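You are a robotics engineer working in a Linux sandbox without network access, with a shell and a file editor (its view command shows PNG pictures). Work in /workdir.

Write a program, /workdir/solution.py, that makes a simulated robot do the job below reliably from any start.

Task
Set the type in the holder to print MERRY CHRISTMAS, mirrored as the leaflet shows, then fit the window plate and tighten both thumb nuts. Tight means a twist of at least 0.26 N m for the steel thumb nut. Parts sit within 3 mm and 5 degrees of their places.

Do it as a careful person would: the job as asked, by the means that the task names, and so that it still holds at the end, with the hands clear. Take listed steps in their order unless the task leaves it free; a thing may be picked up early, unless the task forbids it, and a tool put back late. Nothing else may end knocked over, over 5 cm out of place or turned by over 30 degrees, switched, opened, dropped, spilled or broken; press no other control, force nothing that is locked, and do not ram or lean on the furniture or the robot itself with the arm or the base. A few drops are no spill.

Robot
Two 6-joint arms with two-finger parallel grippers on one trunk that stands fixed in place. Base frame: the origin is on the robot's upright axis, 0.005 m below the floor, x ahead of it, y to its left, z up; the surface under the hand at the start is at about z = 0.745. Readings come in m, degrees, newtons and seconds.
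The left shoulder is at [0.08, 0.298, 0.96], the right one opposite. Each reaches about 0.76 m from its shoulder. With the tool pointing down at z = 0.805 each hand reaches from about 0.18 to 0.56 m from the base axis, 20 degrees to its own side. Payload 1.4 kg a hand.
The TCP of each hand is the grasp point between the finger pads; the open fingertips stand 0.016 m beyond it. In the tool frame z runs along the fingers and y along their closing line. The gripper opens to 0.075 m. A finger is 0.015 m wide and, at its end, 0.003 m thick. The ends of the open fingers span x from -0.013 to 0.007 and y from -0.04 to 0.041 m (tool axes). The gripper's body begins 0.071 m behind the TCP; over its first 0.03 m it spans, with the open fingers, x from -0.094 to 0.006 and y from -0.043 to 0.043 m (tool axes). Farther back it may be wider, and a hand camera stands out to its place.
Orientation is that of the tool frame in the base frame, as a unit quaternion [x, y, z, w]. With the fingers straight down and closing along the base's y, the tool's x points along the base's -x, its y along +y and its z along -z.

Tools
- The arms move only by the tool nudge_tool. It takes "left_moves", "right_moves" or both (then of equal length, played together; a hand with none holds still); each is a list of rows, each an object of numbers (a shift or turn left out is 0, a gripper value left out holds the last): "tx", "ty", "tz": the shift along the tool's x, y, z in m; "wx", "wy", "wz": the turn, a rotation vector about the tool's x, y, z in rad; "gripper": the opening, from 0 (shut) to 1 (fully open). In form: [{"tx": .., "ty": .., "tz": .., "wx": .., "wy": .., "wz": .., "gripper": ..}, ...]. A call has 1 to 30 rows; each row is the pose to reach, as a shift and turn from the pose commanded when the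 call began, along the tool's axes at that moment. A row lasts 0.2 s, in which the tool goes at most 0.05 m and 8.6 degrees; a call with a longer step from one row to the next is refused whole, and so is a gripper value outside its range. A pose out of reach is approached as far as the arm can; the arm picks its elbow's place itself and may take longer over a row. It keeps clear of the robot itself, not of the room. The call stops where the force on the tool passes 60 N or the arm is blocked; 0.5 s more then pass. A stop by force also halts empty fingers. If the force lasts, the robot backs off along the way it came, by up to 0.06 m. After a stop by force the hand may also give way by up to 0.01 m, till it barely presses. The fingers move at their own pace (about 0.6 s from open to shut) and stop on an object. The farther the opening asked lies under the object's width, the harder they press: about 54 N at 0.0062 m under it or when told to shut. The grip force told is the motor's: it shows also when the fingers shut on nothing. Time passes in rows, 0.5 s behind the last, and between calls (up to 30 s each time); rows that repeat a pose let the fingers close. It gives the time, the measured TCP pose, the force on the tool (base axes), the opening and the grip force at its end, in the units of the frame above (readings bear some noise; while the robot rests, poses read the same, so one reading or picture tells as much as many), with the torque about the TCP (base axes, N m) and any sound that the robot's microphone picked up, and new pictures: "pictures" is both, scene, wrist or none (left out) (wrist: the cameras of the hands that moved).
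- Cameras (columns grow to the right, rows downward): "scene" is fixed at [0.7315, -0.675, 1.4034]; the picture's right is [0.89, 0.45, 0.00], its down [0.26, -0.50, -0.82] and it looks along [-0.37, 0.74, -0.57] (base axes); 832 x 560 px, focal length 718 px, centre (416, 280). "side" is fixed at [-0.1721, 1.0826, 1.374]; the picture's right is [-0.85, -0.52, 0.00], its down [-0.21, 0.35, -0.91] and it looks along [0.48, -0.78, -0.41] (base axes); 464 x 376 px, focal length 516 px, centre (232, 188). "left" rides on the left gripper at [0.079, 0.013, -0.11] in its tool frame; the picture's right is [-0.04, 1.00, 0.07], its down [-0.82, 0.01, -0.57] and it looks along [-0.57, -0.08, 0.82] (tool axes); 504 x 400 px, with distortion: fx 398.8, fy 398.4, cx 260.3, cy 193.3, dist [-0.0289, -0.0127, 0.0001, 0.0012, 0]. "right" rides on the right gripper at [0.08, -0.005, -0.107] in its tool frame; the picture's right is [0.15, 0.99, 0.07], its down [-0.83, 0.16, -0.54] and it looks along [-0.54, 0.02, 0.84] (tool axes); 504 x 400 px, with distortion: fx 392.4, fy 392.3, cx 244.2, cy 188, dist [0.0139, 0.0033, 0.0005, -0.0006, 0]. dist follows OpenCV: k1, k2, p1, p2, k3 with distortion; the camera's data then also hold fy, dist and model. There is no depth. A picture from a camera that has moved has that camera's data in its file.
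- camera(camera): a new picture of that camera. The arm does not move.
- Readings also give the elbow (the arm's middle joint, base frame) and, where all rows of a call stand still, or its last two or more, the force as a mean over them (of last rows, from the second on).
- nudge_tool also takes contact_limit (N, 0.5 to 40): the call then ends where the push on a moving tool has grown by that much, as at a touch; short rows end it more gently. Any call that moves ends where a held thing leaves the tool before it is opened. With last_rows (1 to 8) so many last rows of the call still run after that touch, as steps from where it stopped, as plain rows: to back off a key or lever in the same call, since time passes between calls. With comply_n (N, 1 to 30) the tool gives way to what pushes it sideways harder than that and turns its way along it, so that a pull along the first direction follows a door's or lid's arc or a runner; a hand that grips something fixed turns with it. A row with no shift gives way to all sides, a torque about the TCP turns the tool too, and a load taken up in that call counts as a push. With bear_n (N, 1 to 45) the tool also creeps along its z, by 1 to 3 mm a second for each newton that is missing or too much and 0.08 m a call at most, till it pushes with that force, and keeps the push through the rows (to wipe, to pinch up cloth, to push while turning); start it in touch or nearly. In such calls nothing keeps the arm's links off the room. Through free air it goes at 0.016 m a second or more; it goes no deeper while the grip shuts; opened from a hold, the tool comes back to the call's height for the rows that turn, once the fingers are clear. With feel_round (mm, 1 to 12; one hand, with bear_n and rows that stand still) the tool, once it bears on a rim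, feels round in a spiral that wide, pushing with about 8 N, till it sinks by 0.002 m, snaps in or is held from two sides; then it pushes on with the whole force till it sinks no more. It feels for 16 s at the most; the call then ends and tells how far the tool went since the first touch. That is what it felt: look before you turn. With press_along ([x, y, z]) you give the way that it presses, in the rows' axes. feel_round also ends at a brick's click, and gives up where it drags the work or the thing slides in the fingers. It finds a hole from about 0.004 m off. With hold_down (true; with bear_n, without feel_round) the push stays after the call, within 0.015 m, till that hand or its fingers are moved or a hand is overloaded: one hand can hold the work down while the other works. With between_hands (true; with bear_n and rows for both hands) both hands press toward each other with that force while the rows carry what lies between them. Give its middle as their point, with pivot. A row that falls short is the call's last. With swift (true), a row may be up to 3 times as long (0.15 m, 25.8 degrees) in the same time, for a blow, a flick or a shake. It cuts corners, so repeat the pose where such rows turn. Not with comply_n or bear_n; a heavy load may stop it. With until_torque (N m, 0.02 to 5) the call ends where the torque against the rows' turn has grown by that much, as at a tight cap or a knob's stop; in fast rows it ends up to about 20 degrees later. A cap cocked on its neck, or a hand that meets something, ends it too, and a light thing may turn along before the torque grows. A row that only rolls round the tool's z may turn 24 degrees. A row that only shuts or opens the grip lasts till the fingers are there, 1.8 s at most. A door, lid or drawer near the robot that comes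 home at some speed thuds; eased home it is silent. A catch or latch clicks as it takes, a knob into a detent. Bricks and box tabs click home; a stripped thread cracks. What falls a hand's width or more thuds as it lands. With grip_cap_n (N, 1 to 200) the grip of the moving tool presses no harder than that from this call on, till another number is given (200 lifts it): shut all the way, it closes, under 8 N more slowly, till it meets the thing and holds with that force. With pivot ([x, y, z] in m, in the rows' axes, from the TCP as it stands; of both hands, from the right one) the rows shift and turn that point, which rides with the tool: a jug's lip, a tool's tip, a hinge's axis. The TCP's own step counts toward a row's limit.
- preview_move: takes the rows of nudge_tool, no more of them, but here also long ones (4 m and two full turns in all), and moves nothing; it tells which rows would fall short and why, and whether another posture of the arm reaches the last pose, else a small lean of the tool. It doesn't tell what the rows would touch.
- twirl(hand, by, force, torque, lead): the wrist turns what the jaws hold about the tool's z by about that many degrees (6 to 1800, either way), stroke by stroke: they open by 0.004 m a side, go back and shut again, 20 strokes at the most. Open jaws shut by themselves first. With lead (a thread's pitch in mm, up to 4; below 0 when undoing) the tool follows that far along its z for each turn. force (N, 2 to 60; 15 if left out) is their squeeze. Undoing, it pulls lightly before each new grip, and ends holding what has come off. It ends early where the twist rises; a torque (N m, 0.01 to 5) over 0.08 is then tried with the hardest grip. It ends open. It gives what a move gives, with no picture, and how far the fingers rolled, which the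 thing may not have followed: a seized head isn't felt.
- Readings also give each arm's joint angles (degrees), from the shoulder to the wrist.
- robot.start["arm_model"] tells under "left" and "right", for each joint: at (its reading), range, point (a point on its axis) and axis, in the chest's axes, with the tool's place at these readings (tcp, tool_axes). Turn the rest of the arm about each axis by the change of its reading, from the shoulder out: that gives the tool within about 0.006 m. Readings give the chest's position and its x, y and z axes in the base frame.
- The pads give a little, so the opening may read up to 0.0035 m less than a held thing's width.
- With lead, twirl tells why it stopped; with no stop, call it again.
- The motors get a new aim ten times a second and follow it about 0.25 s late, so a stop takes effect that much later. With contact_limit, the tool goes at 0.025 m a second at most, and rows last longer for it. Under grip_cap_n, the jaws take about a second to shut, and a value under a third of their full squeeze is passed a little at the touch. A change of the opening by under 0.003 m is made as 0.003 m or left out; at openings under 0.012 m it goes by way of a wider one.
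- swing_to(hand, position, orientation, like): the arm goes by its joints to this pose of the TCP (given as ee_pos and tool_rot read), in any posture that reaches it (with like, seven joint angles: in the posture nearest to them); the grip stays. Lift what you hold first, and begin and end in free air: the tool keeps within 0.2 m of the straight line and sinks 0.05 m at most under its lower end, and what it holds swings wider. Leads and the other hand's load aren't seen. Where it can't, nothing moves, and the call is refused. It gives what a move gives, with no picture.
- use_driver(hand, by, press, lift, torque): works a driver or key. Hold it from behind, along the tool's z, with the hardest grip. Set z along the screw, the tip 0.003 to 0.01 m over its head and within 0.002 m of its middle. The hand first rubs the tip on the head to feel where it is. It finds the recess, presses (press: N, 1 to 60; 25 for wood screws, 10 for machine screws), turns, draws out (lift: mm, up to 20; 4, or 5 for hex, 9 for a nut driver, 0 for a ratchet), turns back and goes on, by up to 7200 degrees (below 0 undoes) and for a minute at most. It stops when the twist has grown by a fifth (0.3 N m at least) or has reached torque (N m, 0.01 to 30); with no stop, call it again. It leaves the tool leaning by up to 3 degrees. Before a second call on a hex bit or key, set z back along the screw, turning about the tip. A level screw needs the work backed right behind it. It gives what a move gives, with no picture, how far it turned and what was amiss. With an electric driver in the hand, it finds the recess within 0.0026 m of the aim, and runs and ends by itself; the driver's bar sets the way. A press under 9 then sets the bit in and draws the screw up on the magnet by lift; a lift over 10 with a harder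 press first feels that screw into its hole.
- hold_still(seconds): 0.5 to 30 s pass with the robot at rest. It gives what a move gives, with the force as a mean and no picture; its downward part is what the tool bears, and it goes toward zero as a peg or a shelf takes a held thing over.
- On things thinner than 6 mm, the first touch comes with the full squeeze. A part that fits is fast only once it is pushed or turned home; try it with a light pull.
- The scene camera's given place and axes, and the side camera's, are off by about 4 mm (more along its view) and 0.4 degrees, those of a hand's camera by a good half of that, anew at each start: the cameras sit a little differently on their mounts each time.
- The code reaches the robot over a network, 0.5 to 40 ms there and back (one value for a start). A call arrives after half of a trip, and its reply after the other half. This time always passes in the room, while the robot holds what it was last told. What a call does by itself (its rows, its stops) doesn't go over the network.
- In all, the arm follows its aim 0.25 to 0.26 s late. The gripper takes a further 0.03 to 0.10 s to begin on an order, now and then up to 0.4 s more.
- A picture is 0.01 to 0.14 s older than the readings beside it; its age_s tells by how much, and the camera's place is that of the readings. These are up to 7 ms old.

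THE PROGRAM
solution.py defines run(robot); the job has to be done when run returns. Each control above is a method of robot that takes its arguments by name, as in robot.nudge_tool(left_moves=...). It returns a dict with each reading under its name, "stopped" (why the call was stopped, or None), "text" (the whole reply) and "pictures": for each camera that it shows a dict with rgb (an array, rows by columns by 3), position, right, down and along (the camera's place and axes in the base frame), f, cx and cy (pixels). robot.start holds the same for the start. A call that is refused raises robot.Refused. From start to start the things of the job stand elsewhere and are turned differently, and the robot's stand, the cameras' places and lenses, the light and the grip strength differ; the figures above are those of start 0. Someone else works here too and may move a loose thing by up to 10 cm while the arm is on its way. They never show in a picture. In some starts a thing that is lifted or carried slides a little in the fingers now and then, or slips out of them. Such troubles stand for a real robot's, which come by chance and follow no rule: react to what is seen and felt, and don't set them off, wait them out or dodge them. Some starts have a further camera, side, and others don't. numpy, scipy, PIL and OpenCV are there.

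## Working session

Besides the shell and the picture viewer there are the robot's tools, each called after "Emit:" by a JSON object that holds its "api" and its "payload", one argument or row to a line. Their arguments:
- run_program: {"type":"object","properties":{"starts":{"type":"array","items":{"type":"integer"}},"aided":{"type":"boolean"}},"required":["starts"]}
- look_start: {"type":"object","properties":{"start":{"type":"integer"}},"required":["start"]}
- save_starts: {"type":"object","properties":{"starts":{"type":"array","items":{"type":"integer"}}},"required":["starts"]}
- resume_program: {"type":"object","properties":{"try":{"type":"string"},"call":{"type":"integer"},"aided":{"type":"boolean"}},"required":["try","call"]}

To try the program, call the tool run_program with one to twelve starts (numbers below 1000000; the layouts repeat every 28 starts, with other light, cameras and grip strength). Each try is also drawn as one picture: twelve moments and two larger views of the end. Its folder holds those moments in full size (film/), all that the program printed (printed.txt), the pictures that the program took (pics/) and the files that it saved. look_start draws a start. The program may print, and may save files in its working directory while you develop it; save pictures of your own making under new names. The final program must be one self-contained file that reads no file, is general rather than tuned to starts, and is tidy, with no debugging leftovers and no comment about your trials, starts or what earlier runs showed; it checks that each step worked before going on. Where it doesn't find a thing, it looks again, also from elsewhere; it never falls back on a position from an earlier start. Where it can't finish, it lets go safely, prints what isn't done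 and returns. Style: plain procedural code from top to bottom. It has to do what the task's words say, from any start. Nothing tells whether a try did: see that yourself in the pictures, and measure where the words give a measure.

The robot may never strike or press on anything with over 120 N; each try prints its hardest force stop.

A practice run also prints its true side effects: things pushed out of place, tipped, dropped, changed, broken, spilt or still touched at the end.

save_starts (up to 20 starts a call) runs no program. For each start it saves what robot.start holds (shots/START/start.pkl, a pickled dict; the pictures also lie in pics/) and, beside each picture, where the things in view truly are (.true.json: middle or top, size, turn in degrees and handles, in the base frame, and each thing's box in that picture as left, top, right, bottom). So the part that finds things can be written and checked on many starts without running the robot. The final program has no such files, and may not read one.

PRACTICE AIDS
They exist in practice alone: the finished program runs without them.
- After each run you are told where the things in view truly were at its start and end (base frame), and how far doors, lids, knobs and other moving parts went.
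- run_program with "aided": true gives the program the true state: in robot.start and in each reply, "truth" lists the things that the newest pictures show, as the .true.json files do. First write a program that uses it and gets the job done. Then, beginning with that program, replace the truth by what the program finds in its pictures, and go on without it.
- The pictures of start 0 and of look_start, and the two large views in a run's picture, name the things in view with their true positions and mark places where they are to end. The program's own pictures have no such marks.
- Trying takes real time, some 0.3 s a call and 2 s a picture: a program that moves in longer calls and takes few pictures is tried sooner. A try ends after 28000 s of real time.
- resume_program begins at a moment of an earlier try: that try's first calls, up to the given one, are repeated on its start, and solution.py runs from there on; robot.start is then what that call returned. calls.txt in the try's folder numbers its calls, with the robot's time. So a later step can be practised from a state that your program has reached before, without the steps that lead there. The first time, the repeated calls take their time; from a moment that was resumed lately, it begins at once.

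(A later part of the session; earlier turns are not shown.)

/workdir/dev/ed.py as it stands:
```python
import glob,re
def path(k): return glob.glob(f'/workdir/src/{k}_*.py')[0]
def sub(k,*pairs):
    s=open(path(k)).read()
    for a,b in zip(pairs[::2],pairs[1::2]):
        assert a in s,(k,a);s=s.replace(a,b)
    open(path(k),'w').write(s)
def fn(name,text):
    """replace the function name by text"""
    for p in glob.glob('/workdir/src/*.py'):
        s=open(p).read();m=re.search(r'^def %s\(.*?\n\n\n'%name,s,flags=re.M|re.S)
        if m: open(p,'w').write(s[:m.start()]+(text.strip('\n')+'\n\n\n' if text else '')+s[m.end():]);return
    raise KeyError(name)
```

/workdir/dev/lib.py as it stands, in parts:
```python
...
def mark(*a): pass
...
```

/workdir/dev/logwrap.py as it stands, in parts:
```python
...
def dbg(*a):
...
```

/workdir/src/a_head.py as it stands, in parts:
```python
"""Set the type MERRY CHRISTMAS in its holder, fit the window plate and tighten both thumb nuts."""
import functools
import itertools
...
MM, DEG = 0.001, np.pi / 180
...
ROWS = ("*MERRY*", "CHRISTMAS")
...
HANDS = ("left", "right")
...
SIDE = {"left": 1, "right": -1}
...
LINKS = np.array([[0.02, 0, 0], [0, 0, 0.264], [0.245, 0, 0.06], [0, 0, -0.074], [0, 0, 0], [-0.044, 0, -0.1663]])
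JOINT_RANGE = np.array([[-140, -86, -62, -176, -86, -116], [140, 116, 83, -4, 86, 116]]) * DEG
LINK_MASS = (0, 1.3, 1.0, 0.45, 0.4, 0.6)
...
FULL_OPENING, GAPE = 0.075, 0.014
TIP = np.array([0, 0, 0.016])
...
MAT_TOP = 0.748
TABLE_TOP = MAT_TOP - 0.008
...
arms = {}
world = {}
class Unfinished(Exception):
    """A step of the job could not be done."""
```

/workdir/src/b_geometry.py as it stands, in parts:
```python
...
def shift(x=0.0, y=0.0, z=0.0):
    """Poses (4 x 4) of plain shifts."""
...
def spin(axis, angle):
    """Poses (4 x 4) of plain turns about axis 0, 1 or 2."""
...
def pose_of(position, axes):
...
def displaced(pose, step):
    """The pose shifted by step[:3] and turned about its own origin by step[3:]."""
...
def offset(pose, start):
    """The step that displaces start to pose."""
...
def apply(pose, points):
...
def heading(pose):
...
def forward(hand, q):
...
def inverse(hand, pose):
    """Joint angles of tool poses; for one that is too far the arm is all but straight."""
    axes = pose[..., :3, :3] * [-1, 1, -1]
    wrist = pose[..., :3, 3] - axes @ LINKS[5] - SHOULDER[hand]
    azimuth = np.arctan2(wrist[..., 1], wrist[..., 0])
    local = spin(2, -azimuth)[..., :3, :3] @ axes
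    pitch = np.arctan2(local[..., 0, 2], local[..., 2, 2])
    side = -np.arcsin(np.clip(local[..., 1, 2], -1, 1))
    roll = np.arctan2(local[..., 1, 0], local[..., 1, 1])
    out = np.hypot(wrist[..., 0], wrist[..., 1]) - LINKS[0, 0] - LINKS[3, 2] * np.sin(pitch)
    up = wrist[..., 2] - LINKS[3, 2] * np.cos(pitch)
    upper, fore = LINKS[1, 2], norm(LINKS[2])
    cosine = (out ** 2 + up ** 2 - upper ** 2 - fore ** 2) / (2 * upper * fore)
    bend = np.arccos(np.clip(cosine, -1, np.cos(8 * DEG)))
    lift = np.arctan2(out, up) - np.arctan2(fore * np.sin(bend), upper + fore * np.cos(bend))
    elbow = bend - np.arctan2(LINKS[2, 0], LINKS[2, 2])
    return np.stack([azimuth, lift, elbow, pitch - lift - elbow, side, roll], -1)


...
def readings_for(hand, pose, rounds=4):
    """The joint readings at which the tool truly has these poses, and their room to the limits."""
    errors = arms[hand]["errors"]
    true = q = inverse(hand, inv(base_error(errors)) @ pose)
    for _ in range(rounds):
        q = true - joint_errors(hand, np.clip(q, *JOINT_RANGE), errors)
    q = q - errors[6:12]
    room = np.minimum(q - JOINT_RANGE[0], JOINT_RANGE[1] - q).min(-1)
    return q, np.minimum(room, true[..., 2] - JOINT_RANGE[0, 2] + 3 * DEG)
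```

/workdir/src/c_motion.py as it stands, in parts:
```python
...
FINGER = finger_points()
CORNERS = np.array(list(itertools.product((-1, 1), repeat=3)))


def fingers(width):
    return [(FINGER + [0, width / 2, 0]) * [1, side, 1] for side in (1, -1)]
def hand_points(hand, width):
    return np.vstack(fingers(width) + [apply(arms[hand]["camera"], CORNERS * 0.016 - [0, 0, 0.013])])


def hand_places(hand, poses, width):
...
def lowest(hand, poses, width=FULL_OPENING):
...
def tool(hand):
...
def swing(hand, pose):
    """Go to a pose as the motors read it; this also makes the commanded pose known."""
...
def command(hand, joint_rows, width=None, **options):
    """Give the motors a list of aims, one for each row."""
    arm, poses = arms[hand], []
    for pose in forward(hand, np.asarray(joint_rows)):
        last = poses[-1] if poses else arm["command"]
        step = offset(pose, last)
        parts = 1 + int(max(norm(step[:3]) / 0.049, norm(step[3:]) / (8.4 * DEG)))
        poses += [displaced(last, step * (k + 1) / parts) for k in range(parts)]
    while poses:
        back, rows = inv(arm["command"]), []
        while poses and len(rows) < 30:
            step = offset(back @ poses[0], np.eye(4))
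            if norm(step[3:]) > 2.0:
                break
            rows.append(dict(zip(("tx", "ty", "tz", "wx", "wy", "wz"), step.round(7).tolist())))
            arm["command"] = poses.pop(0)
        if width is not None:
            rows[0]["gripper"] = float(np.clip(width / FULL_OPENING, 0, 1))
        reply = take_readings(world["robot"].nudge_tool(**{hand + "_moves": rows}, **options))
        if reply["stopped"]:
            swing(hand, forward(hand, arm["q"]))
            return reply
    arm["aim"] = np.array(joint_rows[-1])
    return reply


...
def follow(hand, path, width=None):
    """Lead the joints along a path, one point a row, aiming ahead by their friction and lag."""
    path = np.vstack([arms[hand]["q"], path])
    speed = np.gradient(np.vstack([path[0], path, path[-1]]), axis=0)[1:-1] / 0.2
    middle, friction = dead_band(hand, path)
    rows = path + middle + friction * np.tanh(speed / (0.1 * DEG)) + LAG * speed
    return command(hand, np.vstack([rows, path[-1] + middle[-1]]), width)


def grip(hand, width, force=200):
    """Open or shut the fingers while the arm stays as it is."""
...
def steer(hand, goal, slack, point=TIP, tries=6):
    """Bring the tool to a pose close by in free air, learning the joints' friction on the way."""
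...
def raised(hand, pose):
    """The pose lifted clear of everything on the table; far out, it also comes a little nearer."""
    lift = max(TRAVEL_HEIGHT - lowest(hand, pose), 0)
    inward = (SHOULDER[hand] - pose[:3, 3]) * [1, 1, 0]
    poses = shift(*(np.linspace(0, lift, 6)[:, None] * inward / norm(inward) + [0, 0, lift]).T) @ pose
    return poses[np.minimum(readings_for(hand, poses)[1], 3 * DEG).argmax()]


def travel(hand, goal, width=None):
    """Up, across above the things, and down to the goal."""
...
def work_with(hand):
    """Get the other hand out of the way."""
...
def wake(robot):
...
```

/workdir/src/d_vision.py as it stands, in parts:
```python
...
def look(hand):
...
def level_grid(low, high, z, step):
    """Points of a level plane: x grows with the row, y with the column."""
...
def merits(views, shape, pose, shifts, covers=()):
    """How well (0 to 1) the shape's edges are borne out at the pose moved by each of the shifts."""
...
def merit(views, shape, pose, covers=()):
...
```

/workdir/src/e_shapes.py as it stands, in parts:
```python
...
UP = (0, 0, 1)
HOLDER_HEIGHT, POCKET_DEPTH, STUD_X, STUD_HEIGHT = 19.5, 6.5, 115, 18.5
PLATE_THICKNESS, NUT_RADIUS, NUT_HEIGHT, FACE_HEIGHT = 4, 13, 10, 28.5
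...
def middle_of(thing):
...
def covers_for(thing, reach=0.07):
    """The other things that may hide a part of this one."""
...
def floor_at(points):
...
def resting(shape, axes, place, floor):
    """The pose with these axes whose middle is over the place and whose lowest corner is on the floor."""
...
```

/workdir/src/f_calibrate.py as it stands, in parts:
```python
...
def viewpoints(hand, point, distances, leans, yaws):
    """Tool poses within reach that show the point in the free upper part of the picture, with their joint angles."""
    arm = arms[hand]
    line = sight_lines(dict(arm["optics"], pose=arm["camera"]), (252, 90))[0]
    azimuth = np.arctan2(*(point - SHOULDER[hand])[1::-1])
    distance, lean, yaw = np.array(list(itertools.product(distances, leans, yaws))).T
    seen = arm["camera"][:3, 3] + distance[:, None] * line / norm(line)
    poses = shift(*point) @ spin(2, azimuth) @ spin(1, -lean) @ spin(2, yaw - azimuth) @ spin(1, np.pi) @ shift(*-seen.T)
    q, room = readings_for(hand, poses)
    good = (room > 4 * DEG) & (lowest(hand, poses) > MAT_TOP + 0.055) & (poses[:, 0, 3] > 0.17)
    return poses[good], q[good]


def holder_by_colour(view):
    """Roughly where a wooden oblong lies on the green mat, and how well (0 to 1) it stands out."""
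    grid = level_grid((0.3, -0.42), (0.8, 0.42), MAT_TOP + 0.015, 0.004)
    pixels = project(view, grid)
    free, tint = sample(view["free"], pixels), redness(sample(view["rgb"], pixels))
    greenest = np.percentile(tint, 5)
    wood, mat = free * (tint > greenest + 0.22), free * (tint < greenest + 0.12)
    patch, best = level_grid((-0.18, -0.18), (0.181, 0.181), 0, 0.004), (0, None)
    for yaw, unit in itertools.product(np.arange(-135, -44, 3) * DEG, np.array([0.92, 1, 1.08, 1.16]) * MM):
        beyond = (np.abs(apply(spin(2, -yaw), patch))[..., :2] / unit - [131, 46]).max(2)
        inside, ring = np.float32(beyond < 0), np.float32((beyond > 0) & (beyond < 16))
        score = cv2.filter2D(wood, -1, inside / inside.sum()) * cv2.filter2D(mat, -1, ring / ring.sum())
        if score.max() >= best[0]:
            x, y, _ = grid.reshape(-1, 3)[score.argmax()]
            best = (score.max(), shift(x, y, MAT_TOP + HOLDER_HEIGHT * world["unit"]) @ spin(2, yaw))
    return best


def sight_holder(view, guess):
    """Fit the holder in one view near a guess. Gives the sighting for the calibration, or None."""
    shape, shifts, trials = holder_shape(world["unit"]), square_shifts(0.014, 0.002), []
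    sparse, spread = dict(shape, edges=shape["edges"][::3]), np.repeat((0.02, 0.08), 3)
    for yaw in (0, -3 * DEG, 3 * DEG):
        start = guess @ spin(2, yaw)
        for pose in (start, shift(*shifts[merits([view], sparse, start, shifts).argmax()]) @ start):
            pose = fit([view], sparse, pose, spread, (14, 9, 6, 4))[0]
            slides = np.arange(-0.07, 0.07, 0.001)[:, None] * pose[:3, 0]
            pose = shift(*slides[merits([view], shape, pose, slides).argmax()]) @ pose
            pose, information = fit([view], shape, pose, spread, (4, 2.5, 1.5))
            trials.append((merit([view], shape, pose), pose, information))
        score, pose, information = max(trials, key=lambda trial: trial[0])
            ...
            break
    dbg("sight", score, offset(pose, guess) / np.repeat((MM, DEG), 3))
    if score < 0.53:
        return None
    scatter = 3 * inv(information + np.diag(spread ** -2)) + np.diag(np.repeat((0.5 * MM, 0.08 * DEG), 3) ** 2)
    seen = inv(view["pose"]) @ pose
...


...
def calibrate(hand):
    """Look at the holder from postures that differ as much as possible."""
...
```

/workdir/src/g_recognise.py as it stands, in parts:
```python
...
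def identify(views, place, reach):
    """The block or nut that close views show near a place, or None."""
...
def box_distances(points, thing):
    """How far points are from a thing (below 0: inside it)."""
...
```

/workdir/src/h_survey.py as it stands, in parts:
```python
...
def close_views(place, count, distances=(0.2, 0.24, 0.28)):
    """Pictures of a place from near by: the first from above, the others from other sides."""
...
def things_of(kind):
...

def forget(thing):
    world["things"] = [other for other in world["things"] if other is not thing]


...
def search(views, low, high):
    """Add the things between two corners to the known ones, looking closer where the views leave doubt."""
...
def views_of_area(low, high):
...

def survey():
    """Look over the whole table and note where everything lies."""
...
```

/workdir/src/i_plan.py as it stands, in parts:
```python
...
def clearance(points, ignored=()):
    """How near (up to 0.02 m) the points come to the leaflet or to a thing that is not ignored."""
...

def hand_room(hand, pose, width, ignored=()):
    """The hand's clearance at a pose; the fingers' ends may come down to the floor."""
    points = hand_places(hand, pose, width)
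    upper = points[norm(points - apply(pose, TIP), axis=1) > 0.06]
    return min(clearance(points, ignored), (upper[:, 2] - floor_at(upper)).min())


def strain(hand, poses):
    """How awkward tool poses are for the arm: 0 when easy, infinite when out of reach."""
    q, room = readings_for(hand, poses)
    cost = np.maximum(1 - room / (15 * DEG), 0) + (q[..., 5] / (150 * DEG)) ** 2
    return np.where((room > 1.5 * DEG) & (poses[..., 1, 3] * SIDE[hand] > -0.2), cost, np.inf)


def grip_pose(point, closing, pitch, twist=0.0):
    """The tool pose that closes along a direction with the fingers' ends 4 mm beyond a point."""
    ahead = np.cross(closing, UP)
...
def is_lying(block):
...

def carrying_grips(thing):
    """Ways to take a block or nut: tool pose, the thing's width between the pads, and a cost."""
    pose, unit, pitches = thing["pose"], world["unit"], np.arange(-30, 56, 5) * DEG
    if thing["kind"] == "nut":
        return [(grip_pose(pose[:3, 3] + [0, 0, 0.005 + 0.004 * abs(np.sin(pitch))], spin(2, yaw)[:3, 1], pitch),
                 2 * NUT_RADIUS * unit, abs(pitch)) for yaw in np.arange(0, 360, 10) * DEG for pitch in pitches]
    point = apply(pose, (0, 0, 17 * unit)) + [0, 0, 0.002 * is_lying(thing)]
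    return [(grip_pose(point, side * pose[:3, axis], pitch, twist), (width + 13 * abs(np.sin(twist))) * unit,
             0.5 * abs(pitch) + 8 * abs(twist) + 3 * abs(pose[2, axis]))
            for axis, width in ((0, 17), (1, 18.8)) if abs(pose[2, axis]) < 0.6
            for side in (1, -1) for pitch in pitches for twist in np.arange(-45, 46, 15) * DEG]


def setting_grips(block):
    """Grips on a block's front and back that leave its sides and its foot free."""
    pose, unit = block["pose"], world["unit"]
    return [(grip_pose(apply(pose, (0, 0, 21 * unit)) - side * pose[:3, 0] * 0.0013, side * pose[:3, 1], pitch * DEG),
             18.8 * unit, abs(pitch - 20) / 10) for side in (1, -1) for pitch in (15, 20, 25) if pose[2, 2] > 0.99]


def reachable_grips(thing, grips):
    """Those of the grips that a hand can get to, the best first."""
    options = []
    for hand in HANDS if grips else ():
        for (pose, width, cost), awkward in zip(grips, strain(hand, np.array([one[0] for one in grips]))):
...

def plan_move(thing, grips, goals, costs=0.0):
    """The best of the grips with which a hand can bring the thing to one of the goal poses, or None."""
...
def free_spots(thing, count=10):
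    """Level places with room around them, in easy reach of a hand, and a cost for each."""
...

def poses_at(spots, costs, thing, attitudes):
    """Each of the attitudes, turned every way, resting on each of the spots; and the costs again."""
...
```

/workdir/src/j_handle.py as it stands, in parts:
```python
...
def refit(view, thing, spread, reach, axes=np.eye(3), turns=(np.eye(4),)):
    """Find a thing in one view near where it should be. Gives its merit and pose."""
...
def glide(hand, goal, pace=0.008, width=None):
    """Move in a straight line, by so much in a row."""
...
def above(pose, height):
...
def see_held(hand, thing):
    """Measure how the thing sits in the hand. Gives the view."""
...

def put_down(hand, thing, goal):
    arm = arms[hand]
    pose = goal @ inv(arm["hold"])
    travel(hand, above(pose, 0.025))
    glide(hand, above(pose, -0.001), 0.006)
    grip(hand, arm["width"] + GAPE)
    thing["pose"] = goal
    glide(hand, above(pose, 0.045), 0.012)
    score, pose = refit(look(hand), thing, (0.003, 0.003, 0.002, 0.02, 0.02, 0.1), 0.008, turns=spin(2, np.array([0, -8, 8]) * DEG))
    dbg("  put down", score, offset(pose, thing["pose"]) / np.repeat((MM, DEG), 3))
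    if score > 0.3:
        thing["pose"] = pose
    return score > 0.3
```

Emit:
{"api": "resume_program", "payload": {
  "try": "013_start0",
  "call": 122
}}

```text
start 0: the program ran to its end; ended at 308 s after 30 calls; force stops 0; side effects: none; picture: runs/014_start0/film.png
truly, at the start (base frame, m): wooden type holder middle [0.527, 0.102, 0.771], turned -88.0 degrees; snowflake type block middle [0.42, -0.08, 0.759], turned -87.0 degrees; letter m type block middle [0.528, 0.399, 0.767], turned -105.0 degrees; letter e type block middle [0.695, 0.358, 0.763], turned -103.0 degrees; letter r type block middle [0.44, 0.468, 0.763], turned -25.0 degrees; letter r type block middle [0.518, -0.101, 0.767], turned 28.0 degrees; letter y type block middle [0.417, 0.232, 0.767], turned 169.0 degrees; snowflake type block middle [0.449, 0.024, 0.767], turned -116.0 degrees; letter c type block middle [0.59, -0.167, 0.767], turned -131.0 degrees; letter h type block middle [0.491, -0.065, 0.767], turned -107.0 degrees; letter r type block middle [0.427, 0.077, 0.767], turned 3.0 degrees; letter i type block middle [0.362, 0.049, 0.759], turned 135.0 degrees; letter s type block middle [0.321, 0.115, 0.759], turned 134.0 degrees; letter t type block middle [0.383, -0.128, 0.759], turned -110.0 degrees; letter m type block middle [0.357, 0.361, 0.759], turned -171.0 degrees; letter a type block middle [0.678, -0.041, 0.767], turned 6.0 degrees
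truly, at the end (base frame, m): wooden type holder middle [0.527, 0.102, 0.771], turned -88.0 degrees; snowflake type block middle [0.42, -0.08, 0.759], turned -87.0 degrees; letter m type block middle [0.528, 0.399, 0.767], turned -105.0 degrees; letter e type block middle [0.695, 0.358, 0.763], turned -103.0 degrees; letter r type block middle [0.44, 0.468, 0.763], turned -25.0 degrees; letter r type block middle [0.518, -0.101, 0.767], turned 28.0 degrees; letter y type block middle [0.417, 0.232, 0.767], turned 169.0 degrees; snowflake type block middle [0.449, 0.024, 0.767], turned -116.0 degrees; letter c type block middle [0.59, -0.167, 0.767], turned -131.0 degrees; letter h type block middle [0.491, -0.065, 0.767], turned -107.0 degrees; letter r type block middle [0.427, 0.077, 0.767], turned 3.0 degrees; letter i type block middle [0.362, 0.049, 0.759], turned 135.0 degrees; letter s type block middle [0.321, 0.115, 0.759], turned 134.0 degrees; letter t type block middle [0.383, -0.128, 0.759], turned -110.0 degrees; letter m type block middle [0.357, 0.361, 0.759], turned -171.0 degrees; letter a type block middle [0.678, -0.041, 0.767], turned 6.0 degrees
real 41 cpu 1
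```

```bash
cd /workdir && d=$(ls -d runs/* | tail -1); echo $d; cat $d/dbg.txt | cut -c1-220; python - $d <<'E'
import sys,glob,cv2,numpy as np
F=sorted(glob.glob(sys.argv[1]+'/pics/*scene.png'))[-6:]
cv2.imwrite('/workdir/v/a.jpg',np.hstack([cv2.resize(cv2.imread(f),None,fx=.5,fy=.5) for f in F[:1]+F[-1:]]))
E
```

```text
runs/014_start0
[0] []
[2] 62 0 lean now 60.7 tip z 18.4 cam z 8.83 model lowest -11.3 miss [-0.    4.44  0.12 -5.85  0.01 -0.06]
[6] 75 0 lean now 75.8 tip z 61.6 cam z 14.7 model lowest -12.1 miss [ 0.06  4.3  -0.25 -3.31 -0.07 -0.06]
[10] 75 35 lean now 78.7 tip z 49.8 cam z 15.9 model lowest -13.1 miss [-0.46  2.4   0.17  1.16  2.64 -2.49]
[14] 75 -35 lean now 78.5 tip z 58 cam z 17 model lowest -11.7 miss [ 0.62  2.98  0.21  0.22 -2.76  2.39]
[18] 75 60 lean now 79.1 tip z 16.1 cam z 10.4 model lowest -11.4 miss [-0.26  1.7   0.24  2.14  2.7  -3.78]
[23] 75 90 lean now 87 tip z 30.2 cam z 39.9 model lowest 11.9 miss [-0.01  2.34  0.83  8.86 -0.42  1.29]
[27] 14 11.8
[28] 10 8.74
[29] 6 5.37
[30] 2 2.31
```

```bash
cd /workdir/dev
python - <<'E'
from ed import *
sub('a','[-140, -86, -62,','[-140, -86, -74,')
sub('b','np.cos(8 * DEG)','np.cos(2 * DEG)','true[..., 2] - JOINT_RANGE[0, 2] + 3 * DEG','true[..., 2] - JOINT_RANGE[0, 2]')
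sub('f','good = (room > 4 * DEG) &','good = (room > 4 * DEG) & (q[:, 2] > -58 * DEG) &')
sub('c','''[apply(arms[hand]["camera"], CORNERS * 0.016 - [0, 0, 0.013])])''','''[arms[hand]["camera"][:3, 3] + CAMERA_BODY, GRIPPER_BODY])''',
'''repeat=3)))
''','''repeat=3)))
CAMERA_BODY = np.vstack([CORNERS * 0.577, np.eye(3), -np.eye(3)]) * [0.014, 0.02, 0.014] + [0.008, 0, -0.02]
GRIPPER_BODY = CORNERS * [0.05, 0.043, 0.015] - [0.044, 0, 0.086]
''',
'''        if reply["stopped"]:
            swing(hand, forward(hand, arm["q"]))
            return reply
''','''        if reply["stopped"] or "out of reach" in reply["text"]:
            arm.update(command=forward(hand, arm["q"]), aim=arm["q"])
            with contextlib.suppress(world["robot"].Refused):
                swing(hand, arm["command"])
            return reply
''','np.vstack([rows, path[-1] + middle[-1]]), width)','np.clip(np.vstack([rows, path[-1] + middle[-1]]), *JOINT_RANGE), width)',
'np.minimum(readings_for(hand, poses)[1], 3 * DEG)','np.minimum(readings_for(hand, poses)[1], 10 * DEG)')
sub('a','import functools','import contextlib\nimport functools')
fn('strain','''
def strain(hand, poses):
    """How awkward tool poses are for the arm: 0 when easy, infinite when out of reach or too near the robot."""
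    q, room = readings_for(hand, poses, 1)
    cost = np.maximum(1 - room / (15 * DEG), 0) + np.maximum(-q[..., 2] - 40 * DEG, 0) + (q[..., 5] / (150 * DEG)) ** 2
    ahead = poses[..., 0, :] @ np.c_[[-0.044, 0, -0.24, 1], [-0.044, 0, -0.1, 1], arms[hand]["camera"][:, 3]]
    free = (ahead > [0.21, 0.2, 0.175]).all(-1) & (poses[..., 1, 3] * SIDE[hand] > -0.2)
    return np.where(free & (room > 1.5 * DEG), cost, np.inf)
''')
fn('carrying_grips','''
def carrying_grips(thing):
    """Ways to take a block or nut: tool pose, the thing's width between the pads, and a cost.

    The last few lean as far as the camera lets them and stop short, for things at the very end of the reach."""
    pose, unit, grips = thing["pose"], world["unit"], []
    leans = [(pitch * DEG, 0) for pitch in (*range(-30, 51, 5), 53, 56)] + [(56 * DEG, 0.003), (56 * DEG, 0.006)]
    if thing["kind"] == "nut":
        ways = [(spin(2, yaw * DEG)[:3, 1], 0, 2 * NUT_RADIUS) for yaw in range(0, 360, 6)]
    else:
        ways = [(side * pose[:3, axis], twist * DEG, width + 13 * abs(np.sin(twist * DEG)))
                for axis, width in ((0, 17), (1, 18.8)) if abs(pose[2, axis]) < 0.6
                for side in (1, -1) for twist in range(-48, 49, 12)]
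        ways += [(side * pose[:3, 2], twist * DEG, 33) for side in (1, -1) for twist in range(-42, 43, 12) if is_lying(thing)]
    for pitch, short in leans:
        if thing["kind"] == "nut":
            point = pose[:3, 3] + [0, 0, 0.0055 + 0.004 * abs(np.sin(pitch))]
        else:
            point = apply(pose, (0, 0, 16 * unit)) + [0, 0, 0.002 + short * (not is_lying(thing))]
        for closing, twist, width in ways:
            grips.append((shift(*short * np.cross(UP, closing)) @ grip_pose(point, closing, pitch, twist), width * unit,
                          0.7 * abs(pitch) + 6 * abs(twist) + 3 * abs(closing[2]) + 500 * short))
    return grips
''')
fn('setting_grips','''
def setting_grips(block):
    """Grips on the upper part of a block's front and back; the fingers lean so that they flare alike to both sides."""
    pose, unit = block["pose"], world["unit"]
    return [(pose @ grip_pose((-side * 0.0013, 0, 24.5 * unit), (0, side, 0), pitch * DEG), 18.8 * unit, abs(pitch - 20) / 8)
            for side in (1, -1) for pitch in (20, 15, 25)]
''')
fn('reachable_grips','''
def reachable_grips(thing, grips, hands=HANDS):
    """Those of the grips that a hand can get to, the best first."""
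    options = []
    for hand in hands if grips else ():
        for (pose, width, cost), awkward in zip(grips, strain(hand, np.array([one[0] for one in grips]))):
            if np.isfinite(awkward):
                options.append({"hand": hand, "hold": inv(pose) @ thing["pose"], "width": width, "cost": cost + awkward})
    return sorted(options, key=lambda option: option["cost"])
''')
fn('plan_move','''
def plan_move(thing, grips, goals, costs=0.0, hands=HANDS, ignored=()):
    """The best of the grips with which a hand can bring the thing to one of the goal poses, or None."""
    best, ignored, effort = {"cost": np.inf}, [thing, *ignored], 0
    for option in reachable_grips(thing, grips, hands) if len(goals) else ():
        hand, back, opening = option["hand"], inv(option["hold"]), option["width"] + GAPE
        if option["cost"] >= best["cost"] or effort > 40:
            break
        room = hand_room(hand, thing["pose"] @ back, opening, ignored)
        cost = option["cost"] + max(0.008 - room, 0) * 500
        if room < -0.002 or cost >= best["cost"]:
            continue
        total, effort = cost + costs + strain(hand, goals @ back), effort + 1
        total[lowest(hand, goals @ back, opening) < floor_at(goals[:, :3, 3]) - 0.003] = np.inf
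        for k in np.argsort(total)[:60]:
            if total[k] < best["cost"] and hand_room(hand, goals[k] @ back, opening, ignored + seated_things()) > 0.004:
                best = dict(option, cost=total[k], goal=goals[k])
    return best if "goal" in best else None
''')
fn('hand_room','''
def hand_room(hand, pose, width, ignored=()):
    """The hand's clearance at a pose. The fingers' ends may come down to the floor, the rest of it nearly."""
    points = hand_places(hand, pose, width)
    upper = points[norm(points - apply(pose, TIP), axis=1) > 0.06]
    height = (upper[:, 2] - floor_at(upper)).min()
    return min(clearance(points, ignored), height + 0.006) if height > -0.002 else -1
''')
fn('poses_at','''
def handy_poses(thing, attitude, grips):
    """Poses on free spots, in an attitude turned any way, at which a hand can use one of the grips; and their costs."""
    spots, costs = free_spots(thing)
    turned = [resting(thing["shape"], spin(2, yaw * DEG) @ attitude, np.zeros(3), 0) for yaw in range(0, 360, 20)]
    poses = (shift(*spots.T)[:, None] @ np.array(turned)).reshape(-1, 4, 4)
    ease = np.full(len(poses), np.inf)
    for hand, (pose, width, _) in grips:
        tools = poses @ inv(thing["pose"]) @ pose
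        for k, cost in enumerate(strain(hand, tools)):
            if cost < ease[k] and hand_room(hand, tools[k], width + GAPE, [thing]) > 0.006:
                ease[k] = cost
    costs = np.repeat(costs, len(turned)) + 2 * ease
    return poses[costs < 50], costs[costs < 50]
''')
sub('h','''def forget(''','''def seated_things():
    return [thing for thing in world["things"] if "seat" in thing]


def loose_things(kinds=("block", "nut")):
    return [thing for thing in world["things"] if thing["kind"] in kinds and "seat" not in thing]


def forget(''','''def survey():''','''def find_again(thing):
    """Look for a block or nut that is not as expected: first where it should be, then round about."""
    place = middle_of(thing) * [1, 1, 0] + [0, 0, MAT_TOP + 0.012]
    forget(thing)
    views = close_views(place, 3)
    found = views and identify(views, place, 0.028)
    dbg("  again", place / MM, found and (found["kind"], found["sign"], found["merit"], middle_of(found)))
    if found:
        world["things"].append(found)
    else:
        low, high = np.maximum(place[:2] - 0.14, (0.18, -0.6)), np.minimum(place[:2] + 0.14, (0.85, 0.6))
        search(views + views_of_area(low, high), low, high)


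def survey():''')
fn('take','''
def relocate(thing, pose):
    """Note a thing's new pose; what sits in the holder goes with it."""
    thing["pose"] = pose
    for other in seated_things() if thing is world["holder"] else ():
        other["pose"] = pose @ other["seat"]


def confirm(view, thing):
    """Tell whether the view shows a resting thing about where it should be, and note where exactly."""
    small = thing["kind"] in ("block", "nut")
    spread = (0.003, 0.003, 0.002, 0.02, 0.02, 0.1) if small else (0.005, 0.005, 0.003, 0.01, 0.01, 0.05)
    score, pose = refit(view, thing, spread, 0.01, turns=spin(2, np.array([0, -1, 1]) * (8 if small else 2) * DEG))
    dbg("  confirm", thing["kind"], score, offset(pose, thing["pose"]) / np.repeat((MM, DEG), 3))
    if score > 0.33:
        relocate(thing, pose)
    return score > 0.33


def holds(hand):
    return arms[hand]["width"] > 0.002


def close_on(thing, plan, force=25):
    """Grip a thing as planned, after a last look at it. Tells whether it was there."""
    hand, back = plan["hand"], inv(plan["hold"])
    travel(hand, above(thing["pose"] @ back, 0.04), FULL_OPENING)
    if not confirm(look(hand), thing):
        return False
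    pose = thing["pose"] @ back
    glide(hand, above(pose, 0.024), width=plan["width"] + GAPE)
    glide(hand, pose)
    steer(hand, pose, (0.001, 0.0014, 2 * DEG, 1.5 * DEG), tries=2)
    arms[hand]["hold"] = inv(tool(hand)) @ thing["pose"]
    grip(hand, 0, force)
    dbg("  gripped", arms[hand]["width"] / MM, plan["width"] / MM)
    return True


def let_go(hand, gape=GAPE):
    pose = tool(hand)
    grip(hand, arms[hand]["width"] + gape)
    glide(hand, above(pose, 0.045), 0.012)


def take(thing, plan):
    """Pick a thing up as planned. Tells whether the hand then holds it."""
    hand = plan["hand"]
    dbg("TAKE", thing["kind"], thing["sign"], middle_of(thing) / MM, hand, plan["cost"], "to", plan["goal"][:3, 3] / MM, "lean", np.arccos(-(thing["pose"] @ inv(plan["hold"]))[2, 2]) / DEG)
    work_with(hand)
    if not close_on(thing, plan):
        return False
    glide(hand, above(tool(hand), 0.045), 0.012)
    if holds(hand):
        see_held(hand, thing)
    return holds(hand)


def carry(hand, thing, goal):
    """Carry the held thing to a pose in the air. Tells whether it is still in the hand."""
    travel(hand, goal @ inv(arms[hand]["hold"]))
    thing["pose"] = tool(hand) @ arms[hand]["hold"]
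    return holds(hand)
''')
fn('put_down','''
def put_down(hand, thing, goal):
    """Set the held thing down. Tells whether it is then seen there."""
    if not carry(hand, thing, above(goal, 0.025)):
        return False
    glide(hand, above(goal, -0.001) @ inv(arms[hand]["hold"]), 0.006)
    let_go(hand)
    if goal[2, 2] > 0.9:
        foot = apply(goal, thing["shape"]["corners"])[:, 2].min()
        goal = shift(*goal[:2, 3], foot) @ spin(2, heading(goal))
    thing["pose"] = goal
    return confirm(look(hand), thing)
''')
E
cat > ../src/k_arrange.py <<'E'
# ---------------------------------------------------------------- bringing things within easy reach

def ready_poses(thing):
    """Poses on free spots from which a block or nut can go straight to its place in the holder."""
    if thing["kind"] == "nut":
        upright = thing["pose"] @ grip_pose((0, 0, 0.006), (0, 1, 0), 0), 2 * NUT_RADIUS * world["unit"], 0
        return handy_poses(thing, np.eye(4), [(hand, upright) for hand in HANDS])
    return handy_poses(thing, np.eye(4), zip(HANDS, setting_grips(thing)[::3]))


def plan_ready(thing, ignored=()):
    """A move that makes a thing ready. A lying block is stood up by the wrist, or first laid where that can be done."""
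    grips, (goals, costs) = carrying_grips(thing), ready_poses(thing)
    if thing["kind"] == "nut" or not is_lying(thing):
        return plan_move(thing, grips, goals, costs, ignored=ignored)
    alignment = np.array([-pose[:3, 2] @ thing["pose"][:3, 2] for pose, _, _ in grips])
    axis, corners = np.abs(thing["pose"][2, :2]).argmin(), thing["shape"]["corners"]
    angles = np.array([0, 1, -1, 2, -2]) * (11, 8)[axis] * DEG
    tilts = [above(tilt, -apply(tilt, corners)[:, 2].min()) for tilt in spin(axis, angles)]
    plan = plan_move(thing, [one for one, along in zip(grips, alignment) if along > 0.4 and one[2] < 2.5],
                     np.vstack([goals @ tilt for tilt in tilts]), (costs + 3 * np.abs(angles)[:, None]).ravel(), ignored=ignored)
    steep = min((one for one, along in zip(grips, alignment) if along > 0.62), key=lambda one: one[2], default=grips[0])
    flat = pose_of(np.zeros(3), np.round(spin(2, -heading(thing["pose"][:, 2:]))[:3, :3] @ thing["pose"][:3, :3]))
    flat = spin(1, 8 * DEG * (axis == 0)) @ flat
    return plan or plan_move(thing, grips, *handy_poses(thing, flat, [(hand, steep) for hand in HANDS]), ignored=ignored)


def shunt(thing, plan):
    """Move a block or nut to a free spot and make sure how it lies afterwards."""
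    there = take(thing, plan) and put_down(plan["hand"], thing, plan["goal"])
    if not there or thing["kind"] == "block" and not thing["sign"] and not is_lying(thing):
        find_again(thing)
    mark("shunted")


def make_ready(things):
    """Do one move toward making one of the things ready, if need be by taking away what hems it in."""
    for thing in things:
        plan = plan_ready(thing)
        if plan:
            shunt(thing, plan)
            return True
    for thing in things:
        others = [other for other in loose_things() if other is not thing]
        plan = plan_ready(thing, others)
        if plan:
            points = hand_places(plan["hand"], thing["pose"] @ inv(plan["hold"]), plan["width"] + GAPE)
            for other in others:
                plan = box_distances(points, other).min() < 0.006 and plan_ready(other)
                if plan:
                    shunt(other, plan)
                    return True
    return False


def stud_place(side, height):
    return np.array([side * STUD_X, 0, height]) * world["unit"]


def holder_goal():
    """A pose of the holder, wholly on the mat or wholly before it, at which upright hands reach all of it."""
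    mat, edge = world["mat"], -world["mat size"][1]
    poses = []
    for across, floor in ((edge + 0.04, MAT_TOP), (edge - 0.062, TABLE_TOP)):
        pose = mat @ shift(0, across, floor - MAT_TOP + HOLDER_HEIGHT * world["unit"])
        poses.append(pose @ shift(-pose[1, 3] / pose[1, 0]))
    on_mat, before = poses
    return shift(max(0.4 - on_mat[0, 3], 0)) @ on_mat if on_mat[0, 3] < 0.43 else shift(min(0.39 - before[0, 3], 0)) @ before


def holder_way(goal):
    """Poses of the holder, two centimetres apart, from where it is to the goal."""
    start = world["holder"]["pose"]
    step = offset(goal, start)
    return [displaced(start, step * share) for share in np.linspace(0, 1, 3 + int(norm(step[:3]) / 0.02))]


def slide_holder(goal):
    """Take the holder by its studs, one in each hand, and walk it to the goal just above the mat."""
    holder, plans = world["holder"], []
    for hand in HANDS:
        stud = apply(holder["pose"], stud_place(-SIDE[hand], 11))
        grips = [(grip_pose(stud, spin(2, yaw * DEG)[:3, 1], pitch * DEG), 0.012, pitch * DEG)
                 for yaw in range(-60, 61, 15) for pitch in range(0, 56, 5)]
        plans.append(plan_move(holder, grips, goal[None], hands=[hand]))
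    if not all(plans):
        raise Unfinished("the holder is out of reach")
    work_with(HANDS[0])
    holding = [plan["hand"] for plan in plans if close_on(holder, plan, 20)]
    if len(holding) == 2 and all(map(holds, HANDS)):
        carrying = {hand: inv(holder["pose"]) @ tool(hand) for hand in HANDS}
        height = max(holder["pose"][2, 3], goal[2, 3]) + 0.012
        for pose in [above(pose, height - pose[2, 3]) for pose in holder_way(goal)] + [goal]:
            if all(map(holds, HANDS)):
                for hand in HANDS:
                    glide(hand, pose @ carrying[hand], 0.015)
                relocate(holder, pose)
    for hand in holding:
        let_go(hand)


def see_holder():
    """Look at the whole holder from above and note where it is."""
    holder = world["holder"]
    for view in close_views(holder["pose"][:3, 3], 1, (0.3, 0.34)):
        for guess in (holder["pose"], holder_by_colour(view)[1]):
            score, pose, _ = fit_holder(view, guess, covers_for(holder))
            if score > 0.45:
                return relocate(holder, pose)
    raise Unfinished("the holder was lost from sight")


def bring_holder_near():
    """Clear a way for the holder and move it to where the hands can work on it."""
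    holder, goal = world["holder"], holder_goal()
    for _ in range(30):
        if np.all(np.abs(offset(goal, holder["pose"])) < (0.015, 0.025, 0.005, 2.5 * DEG, 2.5 * DEG, 6 * DEG)):
            world["reserved"] = []
            return
        world["reserved"] = [dict(holder, pose=pose) for pose in holder_way(goal)[1:]]
        in_way = [thing for thing in loose_things() if min(
            box_distances(apply(thing["pose"], thing["shape"]["corners"]), one).min() for one in world["reserved"]) < 0.014]
        dbg("IN WAY", [thing["sign"] for thing in in_way], goal[:3, 3])
        if not in_way:
            slide_holder(goal)
            see_holder()
            mark("slid")
        elif not make_ready(in_way):
            break
    raise Unfinished("the holder could not be brought within reach")


E
cat > ../src/l_type.py <<'E'
# ---------------------------------------------------------------- setting the type

def slot_seat(slot):
    """A slot's pose in the holder."""
    row, k = slot
    return shift(*np.array([(len(ROWS[row]) // 2 - k) * 17.5, (21, -21)[row], -POCKET_DEPTH]) * world["unit"])


def open_slots():
    """The slots that may be filled next: each row grows from both ends, so that its play is left for the last block."""
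    filled, slots = [block.get("slot") for block in seated_things()], []
    for row, text in enumerate(ROWS):
        empty = [k for k in range(len(text)) if (row, k) not in filled]
        slots += [(row, k) for k in sorted(set(empty[:1] + empty[-1:])) if k != len(text) // 2 or len(empty) == 1]
    return slots


def plan_setting(block, slot):
    ways = spin(2, np.array([0, np.pi] if block["sign"] in "HI*" else [0]))
    if block["pose"][2, 2] > 0.99:
        return plan_move(block, setting_grips(block), world["holder"]["pose"] @ slot_seat(slot) @ ways)


def insert(hand, block, slot):
    """Dip the held block's near edge into the pocket, draw it to the wall and its neighbour, and stand it down.

    Tells whether it went in."""
    arm, holder, unit, seat = arms[hand], world["holder"], world["unit"], slot_seat(slot)
    outward = np.sign(seat[0, 3])
    way = spin(2, np.pi * (arm["hold"][0, 0] * SIDE[hand] > 0))

    def block_at(along, across, up, tilt=9 * DEG):
        leaning = shift(0, -12.5 * unit) @ spin(0, tilt) @ shift(0, 12.5 * unit)
        return holder["pose"] @ seat @ shift(along * outward * MM, across * MM, up * MM + POCKET_DEPTH * unit) @ leaning @ way

    def go(slack, *place, tries=4):
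        return steer(hand, block_at(*place) @ inv(arm["hold"]), (*slack, 1.5 * DEG, 0.7 * DEG), arm["hold"][:3, 3], tries)

    def where():
        return offset(inv(holder["pose"] @ seat) @ tool(hand) @ arm["hold"] @ way, np.eye(4))

    if not carry(hand, block, block_at(-3, 2.5, 28)):
        return False
    if not confirm(see_held(hand, block), holder) or block["merit"] < 0.3:
        return False
    go((0.0015 if outward else 0.0006, 0.003), -3, 2.5, 27)
    glide(hand, block_at(-3, 2.5, 4) @ inv(arm["hold"]), 0.005)
    confirm(look(hand), holder)
    dbg("  hover", where() / np.repeat((MM, DEG), 3))
    go((0.001, 0.002), -3, 2.5, 3)
    go((0.0015, 0.0009), -3, 2.5, -2.2, tries=3)
    dbg("  dipped", where() / np.repeat((MM, DEG), 3))
    go((0.0008, 0.0012), 1.5, -1, -2.5, tries=2)
    dbg("  slid", where() / np.repeat((MM, DEG), 3))
    go((0.0005, 0.001), 1.5, -1, -6.5, tries=1)
    dbg("  down", where() / np.repeat((MM, DEG), 3))
    glide(hand, block_at(1.5, 0, -8.5, 0) @ inv(arm["hold"]), 0.004)
    dbg("  stood", where() / np.repeat((MM, DEG), 3))
    confirm(look(hand), holder)
    dbg("  SEATED", slot, where() / np.repeat((MM, DEG), 3))
    if where()[2] > 0.003:
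        glide(hand, above(tool(hand), 0.04))
        return False
    block.update(slot=slot, seat=seat @ shift(where()[0]) @ way)
    relocate(holder, holder["pose"])
    let_go(hand, 0.008)
    confirm(look(hand), block)
    return True


def set_type():
    for _ in range(80):
        slots = open_slots()
        if not slots:
            return
        blocks = loose_things(["block"])
        pairs = [(block, (row, k)) for row, k in slots for block in blocks if block["sign"] == ROWS[row][k]]
        plans = [(plan_setting(block, slot), block, slot) for block, slot in pairs]
        plan, block, slot = min((one for one in plans if one[0]), key=lambda one: one[0]["cost"], default=[None] * 3)
        if plan:
            hand = plan["hand"]
            if not take(block, plan):
                find_again(block)
            elif not any(holds(hand) and insert(hand, block, slot) for _ in range(3)):
                raise Unfinished("a block did not go in")
            mark("set")
        elif not make_ready([block for block, _ in pairs] + [block for block in blocks if not block["sign"]]):
            break
    raise Unfinished("the type is not complete")


E
python - <<'E'
from ed import *
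sub('f','''def sight_holder(view, guess):
    """Fit the holder in one view near a guess. Gives the sighting for the calibration, or None."""
''','''def fit_holder(view, guess, covers=()):
    """Fit the holder in one view near a guess. Gives the merit, the pose and its information matrix."""
''','merits([view], sparse, start, shifts)','merits([view], sparse, start, shifts, covers)','(14, 9, 6, 4))','(14, 9, 6, 4), covers)','pose, slides)','pose, slides, covers)','spread, (4, 2.5, 1.5))','spread, (4, 2.5, 1.5), covers)',
'trials.append((merit([view], shape, pose), pose, information))','trials.append((merit([view], shape, pose, covers), pose, information + np.diag(spread ** -2)))',
'''    if score < 0.53:''','''    return score, pose, information


def sight_holder(view, guess):
    """The holder's pose as seen from a camera, for the calibration, or None."""
    score, pose, information = fit_holder(view, guess)
    if score < 0.53:''','inv(information + np.diag(spread ** -2))','inv(information)','level_grid((0.3, -0.42)','level_grid((0.22, -0.42)')
E
cat > e3.py <<'E'
def run(robot):
    wake(robot)
    for h in HANDS: calibrate(h);mark('cal')
    survey();mark('survey')
    print(''.join(t['sign'] or '?' for t in things_of('block')),len(things_of('nut')),round(world['plate']['merit'],2))
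    bring_holder_near()
    set_type()
    for h in HANDS: work_with(h)
    mark('type')
E
cat > show.sh <<'E'
#!/bin/bash
# show.sh run from to [grep -v pattern]
awk -v a=$2 -v b=$3 '{if(match($0,/^\[[0-9]+\]/))n=substr($0,2,RLENGTH-2)+0; if(n>=a&&n<=b)print}' /workdir/runs/$1/dbg.txt | grep -Ev "${4:-steer}" | sed -E 's/np.float64//g;s/array//g;s/([0-9]\.[0-9]{2})[0-9]+/\1/g;s/\[ +/[/g;s/ +\]/]/g' | tr -s ' ' | cut -c1-200
E
chmod +x show.sh; cd ..; python dev/build.py dev/e3.py
```

```text
1754 lines
```

Emit:
{"api": "run_program", "payload": {
  "starts": [7,21],
  "aided": true
}}

```text
start 7: the program ran to its end; ended at 276 s after 145 calls; force stops 0; side effects: none; picture: runs/015_start7/film.png
truly, at the start (base frame, m): wooden type holder middle [0.49, -0.079, 0.756], turned -107.0 degrees; snowflake type block middle [0.286, 0.199, 0.744], turned -127.0 degrees; letter m type block middle [0.312, -0.236, 0.744], turned -89.0 degrees; letter e type block middle [0.534, -0.282, 0.752], turned -31.0 degrees; letter r type block middle [0.342, 0.14, 0.744], turned 132.0 degrees; letter r type block middle [0.348, -0.031, 0.744], turned 171.0 degrees; letter y type block middle [0.291, -0.362, 0.744], turned -152.0 degrees; snowflake type block middle [0.381, 0.146, 0.739], turned -47.0 degrees; letter c type block middle [0.407, -0.366, 0.752], turned -161.0 degrees; letter h type block middle [0.559, 0.065, 0.752], turned -160.0 degrees; letter r type block middle [0.392, 0.27, 0.744], turned -43.0 degrees; letter i type block middle [0.439, -0.456, 0.744], turned -58.0 degrees; letter s type block middle [0.422, -0.038, 0.752], turned -108.0 degrees; letter t type block middle [0.38, -0.046, 0.739], turned -33.0 degrees; letter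 m type block middle [0.369, 0.032, 0.744], turned -35.0 degrees; letter a type block middle [0.514, 0.172, 0.752], turned 160.0 degrees
truly, at the end (base frame, m): wooden type holder middle [0.49, -0.079, 0.756], turned -107.0 degrees; snowflake type block middle [0.286, 0.199, 0.744], turned -127.0 degrees; letter m type block middle [0.312, -0.236, 0.744], turned -89.0 degrees; letter e type block middle [0.534, -0.282, 0.752], turned -31.0 degrees; letter r type block middle [0.342, 0.14, 0.744], turned 132.0 degrees; letter r type block middle [0.348, -0.031, 0.744], turned 171.0 degrees; letter y type block middle [0.291, -0.362, 0.744], turned -152.0 degrees; snowflake type block middle [0.381, 0.146, 0.739], turned -47.0 degrees; letter c type block middle [0.407, -0.366, 0.752], turned -161.0 degrees; letter h type block middle [0.559, 0.065, 0.752], turned -160.0 degrees; letter r type block middle [0.392, 0.27, 0.744], turned -43.0 degrees; letter i type block middle [0.439, -0.456, 0.744], turned -58.0 degrees; letter s type block middle [0.422, -0.038, 0.752], turned -108.0 degrees; letter t type block middle [0.38, -0.046, 0.739], turned -33.0 degrees; letter m type block middle [0.369, 0.032, 0.744], turned -35.0 degrees; letter a type block middle [0.514, 0.172, 0.752], turned 160.0 degrees
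SRHMRRYAE*CMSI?? 2 0.58
    ~~~~~~~~~^^^^^^^^^^^^^^^^^^^^^^^^^^^^^^^^^^^^^^^^^^^^^^^^^^^^^^^^^^^^^
  File "solution.py", line 1268, in grip_pose
    ahead /= norm(ahead)
numpy._core._exceptions._UFuncOutputCastingError: Cannot cast ufunc 'divide' output from dtype('float64') to dtype('int64') with casting rule 'same_kind'

real 157 cpu 21

start 21: the program ran to its end; ended at 276 s after 147 calls; force stops 0; side effects: none; picture: runs/015_start21/film.png
truly, at the start (base frame, m): wooden type holder middle [0.542, -0.008, 0.76], turned -76.0 degrees; snowflake type block middle [0.332, 0.225, 0.748], turned -140.0 degrees; letter m type block middle [0.48, -0.168, 0.756], turned 128.0 degrees; letter e type block middle [0.474, 0.202, 0.756], turned -173.0 degrees; letter r type block middle [0.334, -0.004, 0.748], turned -157.0 degrees; letter r type block middle [0.465, -0.23, 0.742], turned 40.0 degrees; letter y type block middle [0.735, -0.225, 0.756], turned 34.0 degrees; snowflake type block middle [0.374, -0.052, 0.748], turned -3.0 degrees; letter c type block middle [0.555, 0.244, 0.756], turned -153.0 degrees; letter h type block middle [0.538, -0.402, 0.745], turned -169.0 degrees; letter r type block middle [0.389, 0.022, 0.745], turned -67.0 degrees; letter i type block middle [0.35, -0.099, 0.748], turned 101.0 degrees; letter s type block middle [0.281, 0.081, 0.748], turned 159.0 degrees; letter t type block middle [0.42, -0.119, 0.745], turned 113.0 degrees; letter m type block middle [0.55, 0.154, 0.756], turned -163.0 degrees; letter a type block middle [0.55, -0.33, 0.756], turned 73.0 degrees
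truly, at the end (base frame, m): wooden type holder middle [0.542, -0.008, 0.76], turned -76.0 degrees; snowflake type block middle [0.332, 0.225, 0.748], turned -140.0 degrees; letter m type block middle [0.48, -0.168, 0.756], turned 128.0 degrees; letter e type block middle [0.474, 0.202, 0.756], turned -173.0 degrees; letter r type block middle [0.334, -0.004, 0.748], turned -157.0 degrees; letter r type block middle [0.465, -0.23, 0.742], turned 40.0 degrees; letter y type block middle [0.735, -0.225, 0.756], turned 34.0 degrees; snowflake type block middle [0.374, -0.052, 0.748], turned -3.0 degrees; letter c type block middle [0.555, 0.244, 0.756], turned -153.0 degrees; letter h type block middle [0.538, -0.402, 0.745], turned -169.0 degrees; letter r type block middle [0.389, 0.022, 0.745], turned -67.0 degrees; letter i type block middle [0.35, -0.099, 0.748], turned 101.0 degrees; letter s type block middle [0.281, 0.081, 0.748], turned 159.0 degrees; letter t type block middle [0.42, -0.119, 0.745], turned 113.0 degrees; letter m type block middle [0.55, 0.154, 0.756], turned -163.0 degrees; letter a type block middle [0.55, -0.33, 0.756], turned 73.0 degrees
SAMYRTCI*M*SE??? 2 0.67
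    ~~~~~~~~~^^^^^^^^^^^^^^^^^^^^^^^^^^^^^^^^^^^^^^^^^^^^^^^^^^^^^^^^^^^^^
  File "solution.py", line 1268, in grip_pose
    ahead /= norm(ahead)
numpy._core._exceptions._UFuncOutputCastingError: Cannot cast ufunc 'divide' output from dtype('float64') to dtype('int64') with casting rule 'same_kind'

real 156 cpu 21
```

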